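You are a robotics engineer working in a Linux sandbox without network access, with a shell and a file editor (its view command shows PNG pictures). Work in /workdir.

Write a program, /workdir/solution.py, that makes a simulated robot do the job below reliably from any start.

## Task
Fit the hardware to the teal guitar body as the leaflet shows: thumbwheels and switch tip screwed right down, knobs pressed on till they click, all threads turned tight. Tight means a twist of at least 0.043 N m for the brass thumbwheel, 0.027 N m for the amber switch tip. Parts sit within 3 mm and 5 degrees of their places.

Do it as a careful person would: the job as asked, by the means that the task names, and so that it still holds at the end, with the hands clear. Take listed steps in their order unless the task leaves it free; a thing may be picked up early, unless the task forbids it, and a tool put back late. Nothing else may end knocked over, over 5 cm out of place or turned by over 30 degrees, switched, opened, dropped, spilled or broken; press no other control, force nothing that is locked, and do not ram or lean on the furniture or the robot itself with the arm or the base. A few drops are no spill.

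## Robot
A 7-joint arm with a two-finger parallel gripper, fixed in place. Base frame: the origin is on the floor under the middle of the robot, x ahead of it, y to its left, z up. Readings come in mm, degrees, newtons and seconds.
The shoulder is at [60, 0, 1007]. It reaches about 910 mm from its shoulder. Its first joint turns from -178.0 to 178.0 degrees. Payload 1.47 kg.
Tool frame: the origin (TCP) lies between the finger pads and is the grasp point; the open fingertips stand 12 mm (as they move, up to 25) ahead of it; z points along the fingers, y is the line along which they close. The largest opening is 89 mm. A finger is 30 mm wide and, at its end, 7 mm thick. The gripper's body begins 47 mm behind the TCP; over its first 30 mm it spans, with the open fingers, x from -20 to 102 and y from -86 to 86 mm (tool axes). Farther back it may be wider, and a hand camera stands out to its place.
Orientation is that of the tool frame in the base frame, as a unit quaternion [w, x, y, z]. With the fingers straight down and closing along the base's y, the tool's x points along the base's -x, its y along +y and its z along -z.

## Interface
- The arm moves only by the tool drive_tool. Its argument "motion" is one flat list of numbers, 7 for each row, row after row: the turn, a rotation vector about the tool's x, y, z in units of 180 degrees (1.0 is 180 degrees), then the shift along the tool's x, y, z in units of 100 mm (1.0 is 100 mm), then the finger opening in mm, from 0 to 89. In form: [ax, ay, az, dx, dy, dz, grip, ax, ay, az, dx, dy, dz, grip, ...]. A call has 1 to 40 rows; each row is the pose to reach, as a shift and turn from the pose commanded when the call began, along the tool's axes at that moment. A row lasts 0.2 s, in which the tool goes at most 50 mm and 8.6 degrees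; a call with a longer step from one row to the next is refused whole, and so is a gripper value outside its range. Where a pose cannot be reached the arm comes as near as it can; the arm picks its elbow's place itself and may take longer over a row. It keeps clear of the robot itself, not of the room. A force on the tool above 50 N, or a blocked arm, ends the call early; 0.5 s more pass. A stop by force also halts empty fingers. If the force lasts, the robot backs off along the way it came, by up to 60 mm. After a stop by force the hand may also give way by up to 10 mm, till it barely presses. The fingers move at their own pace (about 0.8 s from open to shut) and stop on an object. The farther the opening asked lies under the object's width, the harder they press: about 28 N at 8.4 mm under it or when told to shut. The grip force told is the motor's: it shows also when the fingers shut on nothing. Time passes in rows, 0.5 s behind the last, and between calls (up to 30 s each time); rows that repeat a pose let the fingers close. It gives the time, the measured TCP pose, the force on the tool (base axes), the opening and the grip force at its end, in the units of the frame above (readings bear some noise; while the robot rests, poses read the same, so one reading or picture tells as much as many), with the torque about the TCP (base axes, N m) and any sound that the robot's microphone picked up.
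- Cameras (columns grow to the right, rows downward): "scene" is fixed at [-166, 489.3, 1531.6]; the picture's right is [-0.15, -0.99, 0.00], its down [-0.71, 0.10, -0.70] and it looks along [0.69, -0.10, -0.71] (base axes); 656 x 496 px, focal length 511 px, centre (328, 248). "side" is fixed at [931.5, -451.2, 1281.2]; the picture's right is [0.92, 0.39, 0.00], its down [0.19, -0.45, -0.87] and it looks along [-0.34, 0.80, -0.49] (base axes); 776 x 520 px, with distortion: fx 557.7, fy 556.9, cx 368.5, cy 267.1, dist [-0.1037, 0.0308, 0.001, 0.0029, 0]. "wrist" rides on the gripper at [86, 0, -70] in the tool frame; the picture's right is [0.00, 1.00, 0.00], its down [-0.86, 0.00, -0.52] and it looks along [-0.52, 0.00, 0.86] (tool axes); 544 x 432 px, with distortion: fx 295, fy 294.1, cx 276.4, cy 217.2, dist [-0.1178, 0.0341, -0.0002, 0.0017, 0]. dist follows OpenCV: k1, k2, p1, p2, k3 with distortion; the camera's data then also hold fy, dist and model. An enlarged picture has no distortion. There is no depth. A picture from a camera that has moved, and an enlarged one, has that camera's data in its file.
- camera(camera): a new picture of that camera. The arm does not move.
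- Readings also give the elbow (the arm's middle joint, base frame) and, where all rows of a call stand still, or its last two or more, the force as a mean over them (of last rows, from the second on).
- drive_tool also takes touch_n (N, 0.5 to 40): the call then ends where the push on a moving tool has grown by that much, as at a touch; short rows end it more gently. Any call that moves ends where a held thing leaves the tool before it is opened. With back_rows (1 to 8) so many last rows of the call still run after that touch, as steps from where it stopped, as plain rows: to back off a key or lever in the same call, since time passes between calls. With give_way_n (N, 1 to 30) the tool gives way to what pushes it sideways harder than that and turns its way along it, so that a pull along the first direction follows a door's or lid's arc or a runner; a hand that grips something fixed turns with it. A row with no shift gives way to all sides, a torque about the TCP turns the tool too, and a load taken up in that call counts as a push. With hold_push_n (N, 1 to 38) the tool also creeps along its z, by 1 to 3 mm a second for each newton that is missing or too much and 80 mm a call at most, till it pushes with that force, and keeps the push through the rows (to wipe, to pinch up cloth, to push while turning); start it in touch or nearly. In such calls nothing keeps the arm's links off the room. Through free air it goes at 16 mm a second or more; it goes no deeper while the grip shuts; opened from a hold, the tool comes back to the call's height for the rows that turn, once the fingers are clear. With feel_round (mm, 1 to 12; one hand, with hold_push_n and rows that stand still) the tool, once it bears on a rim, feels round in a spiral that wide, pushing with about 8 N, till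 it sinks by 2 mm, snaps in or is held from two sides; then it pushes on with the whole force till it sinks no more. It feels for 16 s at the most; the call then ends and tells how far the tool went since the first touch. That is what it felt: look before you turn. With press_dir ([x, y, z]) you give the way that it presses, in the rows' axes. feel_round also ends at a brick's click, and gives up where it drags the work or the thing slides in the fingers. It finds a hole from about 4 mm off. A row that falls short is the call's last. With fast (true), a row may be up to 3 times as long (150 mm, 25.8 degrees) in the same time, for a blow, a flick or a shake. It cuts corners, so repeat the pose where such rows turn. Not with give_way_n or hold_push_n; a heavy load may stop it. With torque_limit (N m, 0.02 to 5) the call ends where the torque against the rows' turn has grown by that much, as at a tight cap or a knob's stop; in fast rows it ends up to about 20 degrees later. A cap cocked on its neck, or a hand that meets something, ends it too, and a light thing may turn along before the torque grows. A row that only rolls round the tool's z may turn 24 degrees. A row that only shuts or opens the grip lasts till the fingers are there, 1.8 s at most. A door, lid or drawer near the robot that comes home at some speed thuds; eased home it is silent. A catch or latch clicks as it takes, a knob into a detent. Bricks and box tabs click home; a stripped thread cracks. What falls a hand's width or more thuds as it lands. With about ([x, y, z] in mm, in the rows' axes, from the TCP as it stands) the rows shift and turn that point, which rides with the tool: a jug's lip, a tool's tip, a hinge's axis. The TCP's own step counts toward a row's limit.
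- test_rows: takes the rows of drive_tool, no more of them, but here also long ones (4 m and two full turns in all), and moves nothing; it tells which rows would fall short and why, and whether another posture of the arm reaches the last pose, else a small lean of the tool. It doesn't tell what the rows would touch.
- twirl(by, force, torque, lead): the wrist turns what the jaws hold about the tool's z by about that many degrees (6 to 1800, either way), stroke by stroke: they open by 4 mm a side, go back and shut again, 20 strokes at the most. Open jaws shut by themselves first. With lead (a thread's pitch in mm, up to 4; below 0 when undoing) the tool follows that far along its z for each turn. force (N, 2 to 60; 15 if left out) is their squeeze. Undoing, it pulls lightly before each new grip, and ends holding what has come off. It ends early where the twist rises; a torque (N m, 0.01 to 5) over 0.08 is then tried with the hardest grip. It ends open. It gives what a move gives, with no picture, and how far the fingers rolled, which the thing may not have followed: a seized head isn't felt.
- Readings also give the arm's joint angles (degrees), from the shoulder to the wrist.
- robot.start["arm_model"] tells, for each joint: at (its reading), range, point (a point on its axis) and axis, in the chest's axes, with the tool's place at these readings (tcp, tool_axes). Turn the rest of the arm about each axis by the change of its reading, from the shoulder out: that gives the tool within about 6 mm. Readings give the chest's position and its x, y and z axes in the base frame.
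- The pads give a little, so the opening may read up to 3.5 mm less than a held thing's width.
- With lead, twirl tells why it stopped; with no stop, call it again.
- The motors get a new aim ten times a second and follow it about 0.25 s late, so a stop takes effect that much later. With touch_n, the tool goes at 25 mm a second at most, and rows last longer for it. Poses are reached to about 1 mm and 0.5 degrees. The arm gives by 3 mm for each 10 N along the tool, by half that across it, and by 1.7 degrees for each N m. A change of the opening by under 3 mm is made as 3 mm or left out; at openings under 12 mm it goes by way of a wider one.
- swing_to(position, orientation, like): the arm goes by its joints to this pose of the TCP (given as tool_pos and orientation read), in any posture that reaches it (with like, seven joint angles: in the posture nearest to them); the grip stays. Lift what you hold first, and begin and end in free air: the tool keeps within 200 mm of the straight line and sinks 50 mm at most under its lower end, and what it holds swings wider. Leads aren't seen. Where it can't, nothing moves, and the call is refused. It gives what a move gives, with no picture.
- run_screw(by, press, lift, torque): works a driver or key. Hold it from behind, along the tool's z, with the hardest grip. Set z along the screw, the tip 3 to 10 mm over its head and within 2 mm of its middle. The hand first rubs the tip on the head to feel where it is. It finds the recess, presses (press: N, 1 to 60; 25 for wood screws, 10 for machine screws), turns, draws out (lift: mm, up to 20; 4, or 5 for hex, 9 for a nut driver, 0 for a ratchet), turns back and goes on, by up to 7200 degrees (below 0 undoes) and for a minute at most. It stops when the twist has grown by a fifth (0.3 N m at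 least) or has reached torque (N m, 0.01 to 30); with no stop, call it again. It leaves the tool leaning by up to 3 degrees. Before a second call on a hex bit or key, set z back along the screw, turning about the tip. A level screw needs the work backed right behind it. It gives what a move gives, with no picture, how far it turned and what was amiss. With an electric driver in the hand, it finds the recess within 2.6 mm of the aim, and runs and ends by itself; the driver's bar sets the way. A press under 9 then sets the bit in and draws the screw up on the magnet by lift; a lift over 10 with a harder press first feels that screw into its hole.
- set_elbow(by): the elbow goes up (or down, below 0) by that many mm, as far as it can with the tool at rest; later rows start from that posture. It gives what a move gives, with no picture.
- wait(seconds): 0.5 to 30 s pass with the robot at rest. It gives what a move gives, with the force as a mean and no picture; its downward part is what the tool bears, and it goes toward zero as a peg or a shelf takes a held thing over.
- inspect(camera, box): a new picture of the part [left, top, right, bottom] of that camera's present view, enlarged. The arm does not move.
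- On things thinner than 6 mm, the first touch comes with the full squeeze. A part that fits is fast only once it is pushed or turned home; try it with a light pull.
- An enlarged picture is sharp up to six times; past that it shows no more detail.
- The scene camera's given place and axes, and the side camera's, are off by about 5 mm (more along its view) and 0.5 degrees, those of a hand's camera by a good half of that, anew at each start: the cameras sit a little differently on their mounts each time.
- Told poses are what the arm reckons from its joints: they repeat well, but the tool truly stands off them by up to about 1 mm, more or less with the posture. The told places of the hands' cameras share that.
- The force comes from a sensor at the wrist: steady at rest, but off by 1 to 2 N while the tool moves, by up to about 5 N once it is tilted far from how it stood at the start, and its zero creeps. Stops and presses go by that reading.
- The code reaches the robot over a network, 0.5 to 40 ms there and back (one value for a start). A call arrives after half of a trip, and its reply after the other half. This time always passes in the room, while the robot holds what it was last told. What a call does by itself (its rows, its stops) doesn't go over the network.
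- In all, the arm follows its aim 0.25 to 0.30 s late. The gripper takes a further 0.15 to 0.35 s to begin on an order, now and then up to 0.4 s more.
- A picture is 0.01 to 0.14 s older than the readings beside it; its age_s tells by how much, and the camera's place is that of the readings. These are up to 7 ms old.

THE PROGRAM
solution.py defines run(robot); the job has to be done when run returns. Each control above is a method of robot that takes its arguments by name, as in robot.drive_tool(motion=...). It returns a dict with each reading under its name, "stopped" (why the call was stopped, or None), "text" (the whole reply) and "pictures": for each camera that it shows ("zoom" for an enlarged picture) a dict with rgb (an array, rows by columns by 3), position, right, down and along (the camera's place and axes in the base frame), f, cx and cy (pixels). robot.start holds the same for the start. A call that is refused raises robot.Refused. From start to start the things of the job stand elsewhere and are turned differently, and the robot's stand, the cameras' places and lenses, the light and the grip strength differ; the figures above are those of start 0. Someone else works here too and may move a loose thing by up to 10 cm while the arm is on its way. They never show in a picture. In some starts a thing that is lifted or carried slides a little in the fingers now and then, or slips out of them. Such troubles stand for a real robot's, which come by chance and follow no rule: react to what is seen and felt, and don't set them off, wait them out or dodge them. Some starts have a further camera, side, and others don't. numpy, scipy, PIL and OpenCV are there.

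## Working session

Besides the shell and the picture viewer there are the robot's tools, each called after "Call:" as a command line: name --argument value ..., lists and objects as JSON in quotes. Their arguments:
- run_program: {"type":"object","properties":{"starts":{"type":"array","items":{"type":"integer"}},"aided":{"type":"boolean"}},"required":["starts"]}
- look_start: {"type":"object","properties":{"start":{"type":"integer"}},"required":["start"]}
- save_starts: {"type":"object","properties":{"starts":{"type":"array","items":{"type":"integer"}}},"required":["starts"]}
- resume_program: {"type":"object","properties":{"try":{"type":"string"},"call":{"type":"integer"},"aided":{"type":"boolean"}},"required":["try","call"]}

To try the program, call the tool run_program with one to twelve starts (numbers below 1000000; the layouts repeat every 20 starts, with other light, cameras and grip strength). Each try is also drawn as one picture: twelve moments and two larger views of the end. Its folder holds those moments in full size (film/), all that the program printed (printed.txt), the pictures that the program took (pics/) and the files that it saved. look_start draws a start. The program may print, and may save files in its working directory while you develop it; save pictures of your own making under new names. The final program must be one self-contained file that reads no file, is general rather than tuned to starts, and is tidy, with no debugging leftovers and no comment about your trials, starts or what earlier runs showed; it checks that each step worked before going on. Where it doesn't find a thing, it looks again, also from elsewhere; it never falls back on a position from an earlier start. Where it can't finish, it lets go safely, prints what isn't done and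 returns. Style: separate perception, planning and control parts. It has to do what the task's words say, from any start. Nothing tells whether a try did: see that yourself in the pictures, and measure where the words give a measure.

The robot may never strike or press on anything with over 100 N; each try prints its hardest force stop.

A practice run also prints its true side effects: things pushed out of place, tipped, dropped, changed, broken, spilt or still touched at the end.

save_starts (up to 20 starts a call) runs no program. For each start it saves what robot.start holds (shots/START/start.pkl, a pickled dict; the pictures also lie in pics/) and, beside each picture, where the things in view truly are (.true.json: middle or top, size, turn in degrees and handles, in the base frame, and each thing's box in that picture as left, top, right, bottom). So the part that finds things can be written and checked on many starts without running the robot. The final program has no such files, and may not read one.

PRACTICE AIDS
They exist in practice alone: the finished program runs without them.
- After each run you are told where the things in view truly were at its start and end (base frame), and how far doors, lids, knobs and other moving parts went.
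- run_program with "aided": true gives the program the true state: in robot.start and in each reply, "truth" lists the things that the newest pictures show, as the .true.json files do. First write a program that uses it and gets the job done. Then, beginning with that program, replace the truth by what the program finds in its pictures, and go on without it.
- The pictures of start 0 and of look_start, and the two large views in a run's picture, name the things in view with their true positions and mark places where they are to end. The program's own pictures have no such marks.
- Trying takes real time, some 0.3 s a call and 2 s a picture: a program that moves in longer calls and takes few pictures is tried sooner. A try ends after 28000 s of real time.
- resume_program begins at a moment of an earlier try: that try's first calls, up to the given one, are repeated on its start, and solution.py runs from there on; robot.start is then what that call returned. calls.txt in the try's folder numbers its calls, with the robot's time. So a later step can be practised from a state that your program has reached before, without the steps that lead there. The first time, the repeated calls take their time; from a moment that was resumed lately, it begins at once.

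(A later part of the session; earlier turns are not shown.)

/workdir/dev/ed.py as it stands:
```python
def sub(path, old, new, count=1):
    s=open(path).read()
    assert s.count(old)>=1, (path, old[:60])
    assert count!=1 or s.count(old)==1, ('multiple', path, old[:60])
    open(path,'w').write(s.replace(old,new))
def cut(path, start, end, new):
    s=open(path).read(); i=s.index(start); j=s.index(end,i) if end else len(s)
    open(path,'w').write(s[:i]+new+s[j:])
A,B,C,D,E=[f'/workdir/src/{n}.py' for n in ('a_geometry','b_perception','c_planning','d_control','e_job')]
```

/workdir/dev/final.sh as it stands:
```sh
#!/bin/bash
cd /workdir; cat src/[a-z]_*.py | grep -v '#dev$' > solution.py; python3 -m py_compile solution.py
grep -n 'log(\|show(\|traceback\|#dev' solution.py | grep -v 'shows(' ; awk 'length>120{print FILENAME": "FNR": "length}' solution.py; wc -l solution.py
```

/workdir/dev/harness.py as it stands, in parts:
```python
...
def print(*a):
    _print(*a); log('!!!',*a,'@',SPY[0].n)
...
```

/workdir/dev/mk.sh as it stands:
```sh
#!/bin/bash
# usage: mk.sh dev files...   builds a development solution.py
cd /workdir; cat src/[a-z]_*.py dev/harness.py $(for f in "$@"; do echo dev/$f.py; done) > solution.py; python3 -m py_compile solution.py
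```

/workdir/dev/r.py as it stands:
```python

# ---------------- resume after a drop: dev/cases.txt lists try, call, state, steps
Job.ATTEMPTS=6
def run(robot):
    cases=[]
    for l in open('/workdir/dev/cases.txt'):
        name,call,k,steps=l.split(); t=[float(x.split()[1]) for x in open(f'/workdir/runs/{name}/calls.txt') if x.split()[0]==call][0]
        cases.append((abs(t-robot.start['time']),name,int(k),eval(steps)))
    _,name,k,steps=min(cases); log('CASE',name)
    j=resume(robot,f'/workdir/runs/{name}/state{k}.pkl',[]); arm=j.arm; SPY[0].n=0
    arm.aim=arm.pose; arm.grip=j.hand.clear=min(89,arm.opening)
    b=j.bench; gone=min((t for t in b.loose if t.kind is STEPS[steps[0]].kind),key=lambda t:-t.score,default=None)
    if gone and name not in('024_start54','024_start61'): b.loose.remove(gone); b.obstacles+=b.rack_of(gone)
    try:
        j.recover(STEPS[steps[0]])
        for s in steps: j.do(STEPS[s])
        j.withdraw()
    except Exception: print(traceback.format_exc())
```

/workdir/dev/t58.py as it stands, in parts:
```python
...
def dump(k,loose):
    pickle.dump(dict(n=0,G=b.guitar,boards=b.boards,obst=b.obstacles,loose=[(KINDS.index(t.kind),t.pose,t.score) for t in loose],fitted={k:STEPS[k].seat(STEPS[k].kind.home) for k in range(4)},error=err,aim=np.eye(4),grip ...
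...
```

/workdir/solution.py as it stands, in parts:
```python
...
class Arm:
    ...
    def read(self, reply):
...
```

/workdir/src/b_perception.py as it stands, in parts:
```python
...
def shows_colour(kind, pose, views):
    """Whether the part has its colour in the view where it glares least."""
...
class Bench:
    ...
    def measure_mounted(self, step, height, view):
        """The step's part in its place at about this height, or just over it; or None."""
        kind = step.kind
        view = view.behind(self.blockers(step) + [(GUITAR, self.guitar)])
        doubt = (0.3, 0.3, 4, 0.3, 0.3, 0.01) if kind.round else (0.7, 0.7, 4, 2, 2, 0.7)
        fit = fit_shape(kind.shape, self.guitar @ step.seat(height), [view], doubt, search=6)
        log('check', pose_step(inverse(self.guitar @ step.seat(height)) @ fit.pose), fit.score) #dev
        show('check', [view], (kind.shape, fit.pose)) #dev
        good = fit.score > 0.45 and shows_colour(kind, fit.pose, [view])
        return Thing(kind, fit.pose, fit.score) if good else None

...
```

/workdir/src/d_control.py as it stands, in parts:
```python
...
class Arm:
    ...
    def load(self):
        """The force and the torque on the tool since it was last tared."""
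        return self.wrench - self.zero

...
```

```bash
cd /workdir && dev/L 046_start97 1267 1400 250 -q | grep -v '^seek\|^lays\|^track' | cut -c1-230 | head -90; sed -n 3085,3090p runs/046_start97/log.txt | cut -c1-700
```

```text
examine knob(-415.3,55.4,-30.9 t88 s0.75) knob(-416.2,55.4,-29.4 t88 s0.86)
plan w20 f-3.6 c3.6 o32/32 p52/-36 r135/-9 at [ 91.25 545.6 769.92]
measured knob(-417.2,54.5,-30.6 t89 s0.87)
plan w20 f-3.6 c3.7 o32/32 p53/-36 r134/-9 at [ 89.72 545.75 768.5 ]
  T 1276 knob 101,533,757 y-133 t88
  T 1277 knob 101,533,765 y-133 t88
  T 1278 knob 211,216,822 y40 t1
held [ 0.04 0.17 -0.15 -1.05 0.01 0. ] 0.96 [ 0.03 0.79 0.02 -1.38 0.03 -0. ] 0.98
seat [-0.28 -1.17 0.03 -0. 0. 0.05] 0.73
  T 1281 knob 215,224,810 y40 t0
  T 1286 knob 215,224,808 y40 t1
[1286] drive 9r g13.8 touch_n=5 t2079.5 p[223.0,240.0,826.1] F[-0.4,0.1,1.1] T0.03 w19.1/16.3 ['stopped in row 3: touch']
[1288] drive 8r g13.8 touch_n=5 t2081.4 p[223.1,240.1,826.1] F[-0.1,-0.1,1.1] T-0.01 w19.1/16.4 ['stopped in row 2: touch']
left 13.45 slack 1.95
  T 1290 knob 213,221,805 y38 t29
[1290] drive 3r g13.8 hold_push_n=8 feel_round=4 t2089.3 p[220.0,235.7,820.2] F[0.4,-0.4,1.8] T-0.05 w19.1/16.2 ['the tool went since the first touch: [-2.8, -4.3, -5.8]', 'stopped in row 3: it sank and bears again, or is held fro
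  T 1291 knob 213,221,807 y38 t29
[1292] drive 6r g13.8 touch_n=5 t2091.5 p[220.4,235.9,820.2] F[0.2,-0.4,1.4] T-0.03 w19.1/16.5 ['stopped in row 3: touch']
[1294] drive 6r g13.8 touch_n=5 t2093.6 p[220.4,235.8,820.1] F[0.3,-0.5,1.0] T-0.05 w19.1/16.2 ['stopped in row 3: touch']
left after feel 7.55
  T 1296 knob 214,221,805 y37 t33
  T 1298 knob 214,221,804 y36 t37
[1298] drive 5r g13.8 touch_n=5 t2098.9 p[220.1,235.5,818.5] F[0.4,-0.2,0.8] T-0.04 w19.1/16.5 ['stopped in row 3: touch']
[1300] drive 5r g13.8 touch_n=5 t2101.0 p[219.8,235.0,818.0] F[0.3,0.0,1.7] T-0.04 w19.1/15.8 ['stopped in row 3: touch']
  T 1302 knob 213,221,804 y36 t39
[1302] drive 4r g13.8 touch_n=5 t2103.1 p[219.9,235.2,817.9] F[0.0,-0.2,1.4] T-0.02 w19.1/16.5 ['stopped in row 3: touch']
left after push 5.35
  T 1304 ring 448,174,786 y140 t0 | pickup 448,173,783 y140 t0 | bridge 343,261,798 y-41 t0 | tailpi 306,294,791 y140 t0 | plate 255,199,784 y140 t0 | knob 214,221,802 y27 t57 | thumbw 320,233,789 y-84 t0 | knob 255,199,795 y-70 t
[1304] drive 3r g13.8 hold_push_n=8 feel_round=4 t2112.1 p[220.4,235.2,814.2] F[0.4,-0.1,0.9] T-0.04 w19.1/16.2 ['the tool went since the first touch: [0.3, -0.3, -3.5]', 'stopped in row 3: it sank and bears again, or is held from
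[1306] drive 3r g13.8 touch_n=5 t2114.4 p[220.5,235.1,814.3] F[0.3,-0.5,1.5] T-0.06 w19.1/16.2 ['stopped in row 3: touch']
[1308] drive 3r g13.8 touch_n=5 t2116.6 p[220.5,235.1,814.3] F[-0.1,-0.2,1.3] T-0.02 w19.1/15.7 ['stopped in row 3: touch']
left after feel 1.65
  T 1310 knob 203,214,793 y-114 t116
  T 1311 knob 203,214,793 y-119 t114
check [-0. 0.01 -2.5 0. 0. 0. ] 0.06
guitar [383.72 226.34 781.54 -0. 0. -40.17] 0.57
check [-0.18 -0.07 5.89 0.02 -0.04 0. ] 0.11
!!! Trying again: the knob does not sit in its place. @ 1317

===== knob (-130, -105)
check [-0.12 0.02 -6.43 -0.01 -0.03 0. ] 0.02
round [221.4 231. 760.53] knob(-32.3,-177.5,-32.2 t90 s0.42) knob(-131.4,-124.2,13.6 t66 s0.84)
examine knob(-131.4,-124.2,13.6 t66 s0.84) knob(-131.8,-123.6,15.0 t65 s0.89)
plan w20 f-4.0 c2.8 o32/32 p-35/30 r-26/70 at [203.83 223.79 820.02]
measured knob(-132.5,-122.9,14.9 t65 s0.81)
plan w20 f-4.0 c2.8 o32/32 p-35/30 r-25/70 at [203.9 224.98 819.82]
  T 1332 knob 203,214,800 y-116 t114
  T 1333 knob 203,213,810 y-116 t114
  T 1334 knob 196,235,817 y164 t178
held [ 0.14 0.63 0.83 -1.68 0.04 -0. ] 0.86 [ 0.16 0.61 1.22 -2.04 0.03 0. ] 0.89
seat [-0.15 -0.04 -0. 0. -0. 0.01] 0.96
  T 1337 knob 210,233,808 y161 t174
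[1337] drive 7r g13.8 touch_n=5 t2194.9 p[192.2,236.0,828.8] F[0.1,-0.4,-0.2] T0.04 w19.1/16.6 ['stopped in row 5: touch']
  T 1338 knob 210,233,815 y161 t174
  T 1339 knob 210,233,824 y161 t174
[1340] set_e by=300 t2199.1 p[192.1,236.3,844.5] F[0.0,-0.8,-0.1] T0.06 w19.1/16.3 ['out of reach, approached as far as the arm can: row 1']
  T 1341 knob 193,236,817 y161 t175
held [ 0.22 -0.39 0.57 -1.05 0. -0. ] 0.76 [ 0.14 -0.51 1.52 -2.32 0.02 -0. ] 0.84
seat [-0.16 -0.08 -0. 0. -0. 0.01] 0.82
!!! Trying again: the knob did not go onto its place. @ 1343

===== knob (-130, -105)
  T 1344 knob 342,387,805 y131 t177
  T 1346 knob 342,387,792 y131 t177
[1346] drive 12r g13.8 touch_n=5 t2207.4 p[327.2,399.8,811.5] F[-0.5,-0.7,1.1] T0.04 w19.1/16.9 ['stopped in row 10: touch']
[1348] drive 5r g13.8 touch_n=5 t2209.5 p[327.2,399.9,811.5] F[-0.1,-0.6,1.1] T0.03 w19.1/16.1 ['stopped in row 3: touch']
  T 1350 knob 342,388,792 y131 t179
examine knob(-135.3,95.1,18.1 t0 s1.00) knob(-135.9,94.5,18.7 t9 s0.92)
plan w20 f0.0 c0.4 o32/32 p9/-0 r35/7 at [339.36 385.91 815.48]
measured knob(-136.0,94.9,10.4 t180 s0.76)
plan STAGED w20 f-5.5 c4.5 o32/32 p55/-29 r126/4 at [335.75 403.62 809.02]
  T 1360 knob 341,387,798 y133 t180
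  T 1361 knob 342,387,807 y133 t180
  T 1362 ring 380,242,796 y-63 t26 | knob 408,87,806 y-94 t96
  T 1364 knob 408,87,792 y-94 t96
[1364] drive 12r g13.8 touch_n=5 t2253.1 p[423.5,89.2,811.3] F[-0.9,-0.2,1.9] T-0.01 w18.0/16.5 ['stopped in row 9: touch']
[1366] drive 5r g13.8 touch_n=5 t2255.1 p[423.7,89.2,811.4] F[-0.6,-0.1,1.4] T-0.01 w18.0/16.8 ['stopped in row 2: touch']
  T 1368 knob 411,87,792 y-73 t87
===== knob (-130, -105)
examine knob(110.1,-89.3,10.8 t96 s1.00) knob(111.6,-88.7,13.2 t87 s0.89)
plan STAGED w20 f-8.5 c0.4 o32/32 p-3/-0 r4/63 at [414.26 87.4 812.59]
measured knob(111.5,-88.6,11.0 t88 s0.83)
plan STAGED w20 f-8.5 c0.5 o32/32 p-2/-0 r4/63 at [414.03 87.51 810.43]
  T 1378 knob 411,86,799 y-75 t88
  T 1379 knob 411,87,808 y-75 t88
  T 1380 body 389,241,773 y-41 t0 | pickup 378,249,783 y-41 t0 | ring 442,193,786 y139 t0 | pickup 443,193,783 y139 t0 | ring 376,293,805 y-33 t69 | bridge 339,283,798 y-41 t0 | tailpi 301,316,791 y140 t0 | plate 249,222,784 y139 
[1380] drive 13r g13.8 t2293.4 p[398.6,280.9,853.5] F[0.1,0.4,1.8] T-0.02 w19.1/16.5 ['stops so far: 1, the hardest at 50 N', 'stopped in row 9: the force on the tool passed its limit at 50 N (the readings are from after the stop)
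!!! Trying again: the arm did not get where it was sent. @ 1380

===== knob (-130, -105)
   [1378] drive 4r g13.8 t2289.7 p[414.4,86.8,817.1] F[-0.8,0.1,0.7] T-0.01 w19.1/16.2 q[36,-3,-22,148,-2,38,6] 
   [T] 1379 body 394,218,773 y-40 t0 | pickup 385,227,783 y-40 t0 | ring 448,174,786 y140 t0 | pickup 448,173,783 y140 t0 | ring 381,242,796 y-63 t26 | bridge 343,261,799 y-41 t0 | tailpi 306,294,791 y140 t0 | plate 255,199,784 y140 t0 | thumbw 368,289,789 y-68 t0 | knob 411,87,808 y-75 t88 | thumbw 320,233,789 y-84 t0 | knob 255,199,795 y-70 t0 | tip 293,167,799 y-84 t0 | board 672,24,744 y-45 t0 | leafle 675,439,873 y-41 t0
   [1379] drive 5r g13.8 t2291.2 p[414.2,87.2,826.4] F[-0.7,0.0,0.2] T0.0 w19.1/16.7 q[36,-4,-22,147,-3,40,6] 
   [T] 1380 body 389,241,773 y-41 t0 | pickup 378,249,783 y-41 t0 | ring 442,193,786 y139 t0 | pickup 443,193,783 y139 t0 | ring 376,293,805 y-33 t69 | bridge 339,283,798 y-41 t0 | tailpi 301,316,791 y140 t0 | plate 249,222,784 y139 t0 | thumbw 363,312,789 y-56 t0 | knob 396,281,835 y-90 t90 | thumbw 315,256,789 y-84 t0 | knob 249,223,795 y-70 t0 | tip 287,190,799 y-84 t0 | leafle 675,439,873 y-41 t0 | board 191,488,750 y-45 t0 | board 672,24,744 y-45 t0
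   [1380] drive 13r g13.8 t2293.4 p[398.6,280.9,853.5] F[0.1,0.4,1.8] T-0.02 w19.1/16.5 q[47,4,-8,132,1,44,40] ['stops so far: 1, the hardest at 50 N', 'stopped in row 9: the force on the tool passed its limit at 50 N (the readings are from after the stop)']
!!! Trying again: the arm did not get where it was sent. @ 1380
```

```bash
cd /workdir && dev/L 046_start22 145 166 600 | cut -c1-520
```

```text
[145] drive 3r g32.0 t293.2 p[556.5,230.4,783.0] F[0.1,0.2,-0.3] T0.01 w37.8/17.2 q[27,29,-2,110,2,41,-15]
  T 146 pickup 556,230,767 y-51 t0
[146] drive 4r g32.0 t294.6 p[555.7,230.1,789.1] F[-0.3,-0.1,-1.8] T0.0 w37.8/17.1 q[27,28,-2,110,2,42,-15]
  T 147 pickup 557,230,777 y-51 t0
[147] drive 5r g32.0 t296.1 p[556.2,230.2,798.6] F[-0.4,0.2,-1.9] T0.01 w37.8/16.5 q[27,27,-2,110,2,43,-15]
  T 148 pickup 325,388,828 y-42 t0
[148] drive 12r g32.0 t299.1 p[324.4,387.4,850.3] F[-0.5,0.1,-1.7] T0.01 w37.8/16.3 q[46,9,10,127,-2,44,9]
held [-0.09 -0.22 0.05 -0.55 0.08 0.1 ] 0.89 [-0.13 -0.27 0.02 -0.59 0.15 0.12] 0.89
track [-0.27 -0.22 0.03 -0. -0. -0. ] 0.90
seat [-0.02 0.01 0.03 -0. -0. 0.01] 0.81
  T 151 pickup 333,397,799 y-42 t1
[151] drive 9r g32.0 touch_n=5 t301.9 p[332.2,397.0,820.7] F[-0.6,0.1,-1.6] T0.01 w37.8/16.6 q[46,14,9,126,-3,40,10]
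[152] drive 3r g32.0 t303.0 p[333.4,397.2,821.5] F[-0.4,0.0,-1.6] T0.02 w37.8/16.8 q[46,14,9,125,-3,40,10]
[153] drive 3r g32.0 t304.2 p[333.1,397.8,820.6] F[-0.5,0.0,-1.6] T0.01 w37.8/16.9 q[46,15,9,125,-4,40,10]
[154] drive 3r g32.0 t305.3 p[332.1,397.5,821.0] F[-0.3,0.1,-1.5] T0.02 w37.8/16.2 q[46,14,9,125,-4,40,10]
[155] drive 3r g32.0 t306.5 p[333.2,397.2,821.3] F[-0.5,0.0,-1.5] T0.01 w37.8/16.9 q[46,14,9,125,-3,40,10]
  T 156 pickup 334,397,793 y-42 t1
[156] drive 9r g32.0 touch_n=5 t308.1 p[333.3,396.6,815.4] F[-0.9,-0.8,-1.0] T-0.01 w37.8/16.6 q[46,15,9,126,-4,39,10] ['stopped in row 5: touch']
[157] wait t309.1 p[333.3,396.8,815.5] F[-1.1,-1.0,-1.0] T-0.02 w37.8/16.0 q[46,15,9,126,-4,39,10]
[158] drive 6r g32.0 touch_n=5 t310.3 p[333.3,396.8,815.3] F[-0.9,-0.5,-0.4] T-0.01 w37.8/16.4 q[46,15,9,126,-4,39,10] ['stopped in row 3: touch']
[159] wait t311.3 p[333.2,396.6,815.2] F[-0.7,-0.3,-0.8] T0.0 w37.8/16.1 q[46,15,9,126,-4,39,10]
left 9.17 slack 1.27
  T 160 body 343,387,773 y-42 t0 | pickup 333,396,785 y-42 t2
[160] drive 8r g32.0 hold_push_n=8 give_way_n=1 t313.2 p[332.5,395.3,806.8] F[-0.7,0.1,-1.4] T0.0 w37.8/16.6 q[46,16,9,126,-4,38,10] ['stops so far: 1, the hardest at 50 N', 'stopped in row 7: the force on the tool passed its limit at 50 N (the readings are from after the stop)']
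  T 161 pickup 333,396,787 y-42 t2
[161] drive 3r g32.0 t314.4 p[332.4,395.5,808.4] F[-0.6,0.1,-1.6] T0.01 w37.8/15.9 q[46,16,9,126,-4,38,10] ['stops so far: 1, the hardest at 50 N']
[162] drive 3r g32.0 touch_n=5 t315.7 p[332.5,395.6,806.7] F[-0.5,0.0,0.0] T0.01 w37.8/17.4 q[46,16,9,126,-4,38,10] ['stops so far: 1, the hardest at 50 N', 'stopped in row 3: touch']
[163] wait t316.7 p[332.5,395.7,806.7] F[-0.4,0.0,-0.3] T0.01 w37.8/16.5 q[46,16,9,126,-4,38,10] ['stops so far: 1, the hardest at 50 N']
[164] drive 2r g32.0 touch_n=5 t317.9 p[332.5,395.6,806.7] F[-0.7,-0.2,0.4] T0.02 w37.8/16.7 q[46,16,9,126,-4,38,10] ['stops so far: 1, the hardest at 50 N', 'stopped in row 2: touch']
[165] wait t319.0 p[332.5,395.6,806.7] F[-0.5,-0.1,0.1] T0.01 w37.8/17.2 q[46,16,9,126,-4,38,10] ['stops so far: 1, the hardest at 50 N']
left after push 0.67
  T 166 pickup 333,397,783 y-42 t0
[166] drive 3r g50.0 t320.5 p[332.5,395.6,806.7] F[-0.5,0.0,-0.3] T0.01 w49.5/0.0 q[46,16,9,126,-4,38,10] ['stops so far: 1, the hardest at 50 N']
```

```bash
cd /workdir && python3 - <<'EOF'
import sys; sys.path.insert(0,'/workdir/dev')
from ed import *
sub(B,'good = fit.score > 0.45 and shows_colour(kind, fit.pose, [view])','good = fit.score > 0.57 and shows_colour(kind, fit.pose, [view])')
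EOF
grep -n "UNFASTENED" src/*.py; sed -n 195,204p runs/046_start97/calls.txt; grep -n '^STATE' runs/046_start97/log.txt | head -7; ls runs/046_start97/*.pkl
```

```text
src/a_geometry.py:430:UNFASTENED = RING, BLACK_PICKUP, GOLD_PICKUP, BRIDGE, TAILPIECE
src/a_geometry.py:431:KINDS = PLATE, *UNFASTENED, WHEEL, KNOB, TIP
src/e_job.py:403:            if step.kind in UNFASTENED and not self.is_seated(step, step.kind.home, facing):
195 364.3 s inspect
196 365.9 s drive_tool
197 369.2 s drive_tool
198 371.2 s drive_tool
199 372.5 s drive_tool
200 374.0 s drive_tool
201 376.8 s drive_tool
202 378.1 s drive_tool
203 379.6 s drive_tool
204 382.4 s drive_tool
39:STATE 0 call 20 cpu 44
162:STATE 1 call 75 cpu 47
291:STATE 2 call 133 cpu 49
361:STATE 3 call 163 cpu 51
425:STATE 4 call 190 cpu 54
470:STATE 5 call 207 cpu 56
982:STATE 6 call 435 cpu 96
runs/046_start97/state0.pkl
runs/046_start97/state1.pkl
runs/046_start97/state10.pkl
runs/046_start97/state11.pkl
runs/046_start97/state2.pkl
runs/046_start97/state3.pkl
runs/046_start97/state4.pkl
runs/046_start97/state5.pkl
runs/046_start97/state6.pkl
runs/046_start97/state7.pkl
runs/046_start97/state8.pkl
runs/046_start97/state9.pkl
```

```bash
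cd /workdir && echo '046_start97 201 4 [4,5,6]' >> dev/cases.txt && dev/mk.sh r
```

```text
(no output)
```

Call:
resume_program --try "046_start97" --call 201 --aided true

```text
start 97: the program ran to its end; ended at 449 s after 59 calls; force stops 0; side effects: none; picture: runs/047_start97/film.png
truly, at the start (base frame, mm): teal guitar body middle [413.0, 243.0, 773.0], turned -46.0 degrees; black bridge pickup middle [646.0, 60.0, 761.0], turned -58.0 degrees; cream pickup ring middle [553.0, -16.0, 752.0], turned 148.0 degrees; gold neck pickup middle [723.0, 20.0, 761.0], turned 44.0 degrees; cream pickup ring middle [658.0, -46.0, 752.0], turned -45.0 degrees; six-saddle bridge middle [230.0, 528.0, 755.0], turned 45.0 degrees; black tailpiece middle [313.0, 499.0, 754.0], turned 144.0 degrees; white control plate middle [127.0, 424.0, 757.0], turned -45.0 degrees; brass thumbwheel middle [171.0, 525.0, 757.0], turned -45.0 degrees; black dome knob middle [101.0, 534.0, 750.0], turned -131.0 degrees; brass thumbwheel middle [228.0, 468.0, 757.0], turned -45.0 degrees; black dome knob middle [165.0, 462.0, 757.0], turned -45.0 degrees; amber switch tip middle [204.0, 424.0, 757.0], turned -45.0 degrees; guitar hardware leaflet middle [675.0, 439.0, 873.0], turned -41.0 degrees
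truly, at the end (base frame, mm): teal guitar body middle [412.0, 243.0, 773.0], turned -46.0 degrees; black bridge pickup middle [403.0, 253.0, 783.0], turned -46.0 degrees; cream pickup ring middle [445.0, 197.0, 796.0], turned 142.0 degrees; gold neck pickup middle [462.0, 192.0, 783.0], turned 134.0 degrees; cream pickup ring middle [658.0, -46.0, 752.0], turned -45.0 degrees; six-saddle bridge middle [230.0, 528.0, 755.0], turned 45.0 degrees; black tailpiece middle [313.0, 499.0, 754.0], turned 144.0 degrees; white control plate middle [127.0, 424.0, 757.0], turned -45.0 degrees; brass thumbwheel middle [393.0, 316.0, 789.0], turned -74.0 degrees; black dome knob middle [101.0, 534.0, 750.0], turned -131.0 degrees; brass thumbwheel middle [340.0, 264.0, 789.0], turned -89.0 degrees; black dome knob middle [165.0, 462.0, 757.0], turned -45.0 degrees; amber switch tip middle [204.0, 424.0, 757.0], turned -45.0 degrees
Traceback (most recent call last):
  File "solution.py", line 2686, in run
    j.recover(STEPS[steps[0]])
    ~~~~~~~~~^^^^^^^^^^^^^^^^^
  File "solution.py", line 2520, in recover
    if near and (not held or bench.wanted(kind) > 1) and self.is_seated(step, kind.rest, facing=False):
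                                                         ~~~~~~~~~~~~~~^^^^^^^^^^^^^^^^^^^^^^^^^^^^^^^
  File "solution.py", line 2470, in is_seated
    self.relocate_guitar()
    ~~~~~~~~~~~~~~~~~~~~^^
  File "solution.py", line 2277, in relocate_guitar
    self.bench.guitar = fit.pose if fit.score > 0.55 else self.locate_guitar()
                                                          ~~~~~~~~~~~~~~~~~~^^
  File "solution.py", line 2256, in locate_guitar
    raise Setback('the guitar is not to be seen')
<run_path>.Setback: the guitar is not to be seen
```

```bash
cd /workdir && cut -c1-220 runs/047_start97/log.txt | grep -v '^   \[T\]' | head -90; ls runs/047_start97 | head -30; ls runs/047_start97/pics | head -40
```

```text
CASE 046_start97
   [1] drive 3r g36.3 t378.3 p[408.6,231.5,835.0] F[-0.3,0.0,0.1] T0.0 w36.1/0.1 q[28,2,6,138,0,39,-12] 
   [2] drive 5r g36.3 t379.9 p[408.7,232.1,885.6] F[-0.3,-0.2,0.1] T0.0 w36.1/0.0 q[27,-3,6,135,1,48,-12] 
   [3] drive 8r g89.0 t382.9 p[375.7,225.5,853.6] F[-0.2,-0.4,0.2] T0.01 w88.4/0.0 q[37,-12,-4,156,30,24,-66] 
track [ 2.8   2.42 -0.01 -0.    0.    0.26] 0.056136560396084834
check [-0.05  0.14  0.15 -0.01  0.01 -0.05] 0.029574499895399932
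   [5] drive 7r g89.0 t385.3 p[339.7,295.3,872.0] F[-0.2,-0.6,0.0] T0.0 w88.4/0.1 q[30,-10,17,148,6,32,-7] 
guitar [380.83 249.01 780.73   0.    -0.01 -41.47] 0.05916475243295671
   [9] drive 3r g89.0 t387.3 p[339.0,295.4,982.6] F[0.1,-0.8,0.0] T0.02 w88.4/0.1 q[30,-21,15,137,8,53,-9] 
   [10] swing  t388.3 p[381.3,234.5,1059.4] F[0.5,-0.8,-0.3] T0.06 w88.4/0.1 q[36,-37,0,145,1,44,-1] 
   [11] wait  t389.3 p[381.3,234.8,1059.0] F[0.5,-0.8,-0.4] T0.07 w88.4/0.0 q[36,-37,0,145,1,44,-1] 
overview (array([402.46, 250.59, 782.15,   0.  ,   0.  , -45.85]), 0.6653805478181661)
   [13] drive 10r g89.0 t393.1 p[368.4,300.7,871.7] F[0.0,-0.6,-0.1] T0.02 w88.4/0.1 q[39,-5,6,143,1,32,0] 
guitar [402.71 251.98 781.73  -0.     0.   -45.74] 0.25606423540003037
   [16] drive 3r g89.0 t394.8 p[368.0,300.1,982.1] F[0.1,-0.5,0.4] T0.01 w88.4/0.0 q[38,-15,6,133,2,52,-1] 
   [17] swing  t396.7 p[254.9,379.8,1059.2] F[0.1,-0.2,0.1] T0.01 w88.4/0.0 q[61,-31,1,140,2,42,-2] 
   [18] wait  t397.7 p[254.9,379.9,1059.3] F[-0.1,-0.3,0.1] T0.01 w88.4/0.1 q[61,-31,1,140,2,42,-2] 
overview (array([402.72, 251.84, 783.35,   0.  ,   0.  , -45.7 ]), 0.716523789261241)
   [20] drive 11r g89.0 t402.2 p[368.9,302.7,873.9] F[-0.1,-0.5,0.0] T0.01 w88.4/0.0 q[49,-5,-5,143,-1,32,1] 
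guitar [402.9  251.88 781.84   0.     0.   -45.72] 0.2538507808553137
   [23] drive 3r g89.0 t403.9 p[367.4,302.0,982.6] F[-0.4,-0.7,-0.4] T0.01 w88.4/0.1 q[48,-15,-4,133,-2,52,1] 
   [24] swing  t405.2 p[445.3,427.2,1059.9] F[0.1,-0.5,0.5] T0.04 w88.4/0.0 q[49,-1,-1,114,0,40,0] 
   [25] wait  t406.2 p[445.2,427.1,1059.5] F[0.0,-0.4,0.1] T0.03 w88.4/0.1 q[49,-1,-1,114,0,40,0] 
overview (array([403.63, 251.76, 783.66,   0.  ,   0.  , -45.91]), 0.6503362893175351)
   [27] drive 11r g89.0 t410.1 p[370.2,301.2,872.7] F[0.1,-0.4,0.1] T0.01 w88.4/0.1 q[46,-5,-2,143,0,32,0] 
guitar [402.73 251.96 781.75  -0.     0.   -45.71] 0.27431725703025306
   [30] drive 3r g89.0 t411.9 p[368.9,301.4,980.8] F[0.0,-0.1,-0.6] T0.0 w88.4/0.0 q[45,-15,-1,133,0,52,0] 
   [31] swing  t414.2 p[480.1,-3.5,1059.5] F[0.3,-0.5,-0.3] T0.05 w88.4/0.0 q[0,-32,0,142,0,42,-1] 
   [32] wait  t415.2 p[480.1,-3.5,1059.5] F[0.5,-0.6,-0.2] T0.04 w88.4/0.0 q[0,-32,0,142,0,42,-1] 
overview (array([401.03, 250.04, 781.52,   0.  ,   0.  , -45.84]), 0.6193521322011499)
   [34] drive 16r g89.0 t420.3 p[367.8,299.7,871.4] F[0.0,-0.3,0.4] T0.01 w88.4/0.0 q[23,-6,21,143,4,32,-2] 
guitar [402.82 251.98 781.51  -0.     0.   -45.7 ] 0.2539541811789377
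   [37] drive 3r g89.0 t422.2 p[367.8,299.6,982.3] F[-0.1,-0.4,0.0] T0.0 w88.4/0.0 q[24,-16,19,133,7,53,-5] 
   [38] swing  t423.2 p[397.7,270.4,1059.0] F[0.0,-0.2,-0.1] T0.01 w88.4/0.1 q[38,-30,0,140,1,42,-1] 
   [39] wait  t424.2 p[397.3,270.6,1059.4] F[-0.2,-0.2,-0.2] T0.01 w88.4/0.1 q[38,-30,1,140,1,42,-1] 
overview (array([402.44, 250.59, 782.62,   0.  ,   0.  , -45.78]), 0.6750916142859248)
   [41] drive 10r g89.0 t427.9 p[366.6,300.8,872.7] F[-0.1,-0.2,0.1] T0.01 w88.4/0.2 q[40,-6,5,143,0,32,0] 
guitar [402.85 252.01 781.37  -0.     0.   -45.7 ] 0.2560322997194414
   [44] drive 3r g89.0 t429.7 p[366.6,299.9,982.9] F[-0.3,-0.4,-0.3] T0.0 w88.4/0.0 q[39,-16,5,133,2,52,-1] 
   [45] swing  t432.1 p[390.9,-277.9,1060.1] F[0.9,-0.6,0.0] T-0.01 w88.4/0.0 q[-41,-30,1,140,1,42,-1] 
   [46] wait  t433.1 p[391.3,-277.4,1059.6] F[1.0,-0.5,0.1] T-0.01 w88.4/0.0 q[-41,-30,1,140,1,42,-1] 
overview (array([ 400.3 , -278.  ,  781.01,    0.  ,    0.  ,  143.01]), 0.15423219207426503)
   [48] drive 1r g89.0 t435.0 p[391.3,-277.4,1059.6] F[0.9,-0.7,0.2] T0.0 w88.4/0.1 q[-41,-30,1,140,1,42,-1] 
   [49] swing  t437.9 p[170.1,449.3,1059.3] F[-0.1,-0.4,0.1] T-0.01 w88.4/0.0 q[74,-23,2,135,1,40,-2] 
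   [50] wait  t438.9 p[170.9,449.4,1059.1] F[-0.1,-0.4,-0.1] T-0.01 w88.4/0.0 q[74,-23,2,135,2,40,-2] 
overview (array([402.94, 253.08, 783.41,   0.  ,   0.  , -45.56]), 0.7548475553757701)
   [52] drive 14r g89.0 t443.1 p[368.8,302.5,873.5] F[-0.1,-0.3,0.2] T0.01 w88.4/0.0 q[55,-5,-11,143,-2,32,2] 
guitar [402.62 251.67 781.79  -0.     0.   -45.73] 0.2540181146793087
   [55] drive 3r g89.0 t445.0 p[369.0,303.1,983.1] F[0.1,0.0,0.3] T0.0 w88.4/0.0 q[54,-15,-9,133,-3,52,2] 
   [56] swing  t448.2 p[161.4,-452.1,1059.9] F[0.8,-0.5,0.1] T-0.04 w88.4/0.1 q[-76,-23,-2,135,-1,40,0] 
   [57] wait  t449.3 p[162.1,-451.9,1059.6] F[0.7,-0.3,0.1] T-0.03 w88.4/0.0 q[-75,-23,-2,135,-1,40,0] 
overview (array([ 382.19, -430.69,  786.2 ,    0.  ,    0.  ,   46.95]), 0.14031838792056928)
!!! Traceback (most recent call last):
  File "solution.py", line 2686, in run
    j.recover(STEPS[steps[0]])
    ~~~~~~~~~^^^^^^^^^^^^^^^^^
  File "solution.py", line 2520, in recover
    if near and (not held or bench.wanted(kind) > 1) and self.is_seated(step, kind.rest, facing=False):
                                                         ~~~~~~~~~~~~~~^^^^^^^^^^^^^^^^^^^^^^^^^^^^^^^
  File "solution.py", line 2470, in is_seated
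    self.relocate_guitar()
    ~~~~~~~~~~~~~~~~~~~~^^
  File "solution.py", line 2277, in relocate_guitar
    self.bench.guitar = fit.pose if fit.score > 0.55 else self.locate_guitar()
                                                          ~~~~~~~~~~~~~~~~~~^^
  File "solution.py", line 2256, in locate_guitar
    raise Setback('the guitar is not to be seen')
<run_path>.Setback: the guitar is not to be seen
 @ 58
calls.txt
film
film.png
log.txt
o0004_check0.jpg
o0004_track0.jpg
pics
printed.txt
solution.py
235_wrist.json
235_wrist.png
240_zoom.json
240_zoom.png
242_zoom.json
242_zoom.png
243_zoom.json
243_zoom.png
244_scene.json
244_scene.png
248_zoom.json
248_zoom.png
250_zoom.json
250_zoom.png
251_zoom.json
251_zoom.png
255_zoom.json
255_zoom.png
257_zoom.json
257_zoom.png
258_zoom.json
258_zoom.png
263_zoom.json
263_zoom.png
265_zoom.json
265_zoom.png
266_zoom.json
266_zoom.png
270_zoom.json
270_zoom.png
272_zoom.json
272_zoom.png
273_zoom.json
273_zoom.png
277_zoom.json
277_zoom.png
280_zoom.json
280_zoom.png
281_zoom.json
281_zoom.png
```

```bash
cd /workdir && python3 - <<'EOF'
import pickle
d=pickle.load(open('runs/046_start97/state5.pkl','rb')); print(d['fitted'].keys()); d['fitted'].pop(4)
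pickle.dump(d,open('runs/046_start97/state4.pkl','wb'))
EOF
sed -i "s/name not in('024_start54','024_start61')/name not in('024_start54','024_start61','046_start97')/" dev/r.py; dev/mk.sh r
```

```text
dict_keys([0, 1, 2, 3, 4])
```

Call:
resume_program --try "046_start97" --call 201 --aided true

```text
start 97: the program ran to its end; ended at 517 s after 79 calls; force stops 0; side effects: none; picture: runs/048_start97/film.png
truly, at the start (base frame, mm): teal guitar body middle [413.0, 243.0, 773.0], turned -46.0 degrees; black bridge pickup middle [646.0, 60.0, 761.0], turned -58.0 degrees; cream pickup ring middle [553.0, -16.0, 752.0], turned 148.0 degrees; gold neck pickup middle [723.0, 20.0, 761.0], turned 44.0 degrees; cream pickup ring middle [658.0, -46.0, 752.0], turned -45.0 degrees; six-saddle bridge middle [230.0, 528.0, 755.0], turned 45.0 degrees; black tailpiece middle [313.0, 499.0, 754.0], turned 144.0 degrees; white control plate middle [127.0, 424.0, 757.0], turned -45.0 degrees; brass thumbwheel middle [171.0, 525.0, 757.0], turned -45.0 degrees; black dome knob middle [101.0, 534.0, 750.0], turned -131.0 degrees; brass thumbwheel middle [228.0, 468.0, 757.0], turned -45.0 degrees; black dome knob middle [165.0, 462.0, 757.0], turned -45.0 degrees; amber switch tip middle [204.0, 424.0, 757.0], turned -45.0 degrees; guitar hardware leaflet middle [675.0, 439.0, 873.0], turned -41.0 degrees
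truly, at the end (base frame, mm): teal guitar body middle [412.0, 243.0, 773.0], turned -46.0 degrees; black bridge pickup middle [403.0, 253.0, 783.0], turned -46.0 degrees; cream pickup ring middle [403.0, 253.0, 786.0], turned 134.0 degrees; gold neck pickup middle [462.0, 192.0, 783.0], turned 134.0 degrees; cream pickup ring middle [462.0, 193.0, 786.0], turned -46.0 degrees; six-saddle bridge middle [367.0, 290.0, 798.0], turned -46.0 degrees; black tailpiece middle [313.0, 499.0, 754.0], turned 144.0 degrees; white control plate middle [127.0, 424.0, 757.0], turned -45.0 degrees; brass thumbwheel middle [393.0, 316.0, 789.0], turned -74.0 degrees; black dome knob middle [101.0, 534.0, 750.0], turned -131.0 degrees; brass thumbwheel middle [340.0, 264.0, 789.0], turned -89.0 degrees; black dome knob middle [165.0, 462.0, 757.0], turned -45.0 degrees; amber switch tip middle [204.0, 424.0, 757.0], turned -45.0 degrees; hardware board middle [191.0, 488.0, 750.0], turned -45.0 degrees; guitar hardware leaflet middle [675.0, 439.0, 873.0], turned -41.0 degrees
```

```bash
cd /workdir && dev/final.sh && cp solution.py dev/final_v6.py && rm -rf src_v6 && cp -r src src_v6 && python3 - <<'EOF'
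import ast,re
src=open('solution.py').read(); t=ast.parse(src)
names=[]
for n in ast.walk(t):
    if isinstance(n,(ast.FunctionDef,ast.ClassDef)): names.append(n.name)
    if isinstance(n,ast.Assign):
        for x in n.targets:
            for y in ast.walk(x):
                if isinstance(y,ast.Name): names.append(y.id)
                if isinstance(y,ast.Attribute): names.append(y.attr)
    if isinstance(n,(ast.Import,ast.ImportFrom)): names+=[a.asname or a.name for a in n.names]
print('unused:',sorted({n for n in names if len(re.findall(r'\b'+re.escape(n)+r'\b',src))<2}))
print([l for l in src.split('\n') if re.search(r'open\(|pickle|truth|start \d|trial|earlier run|imwrite',l)])
EOF
```

```text
2567 solution.py
unused: ['index']
[]
```

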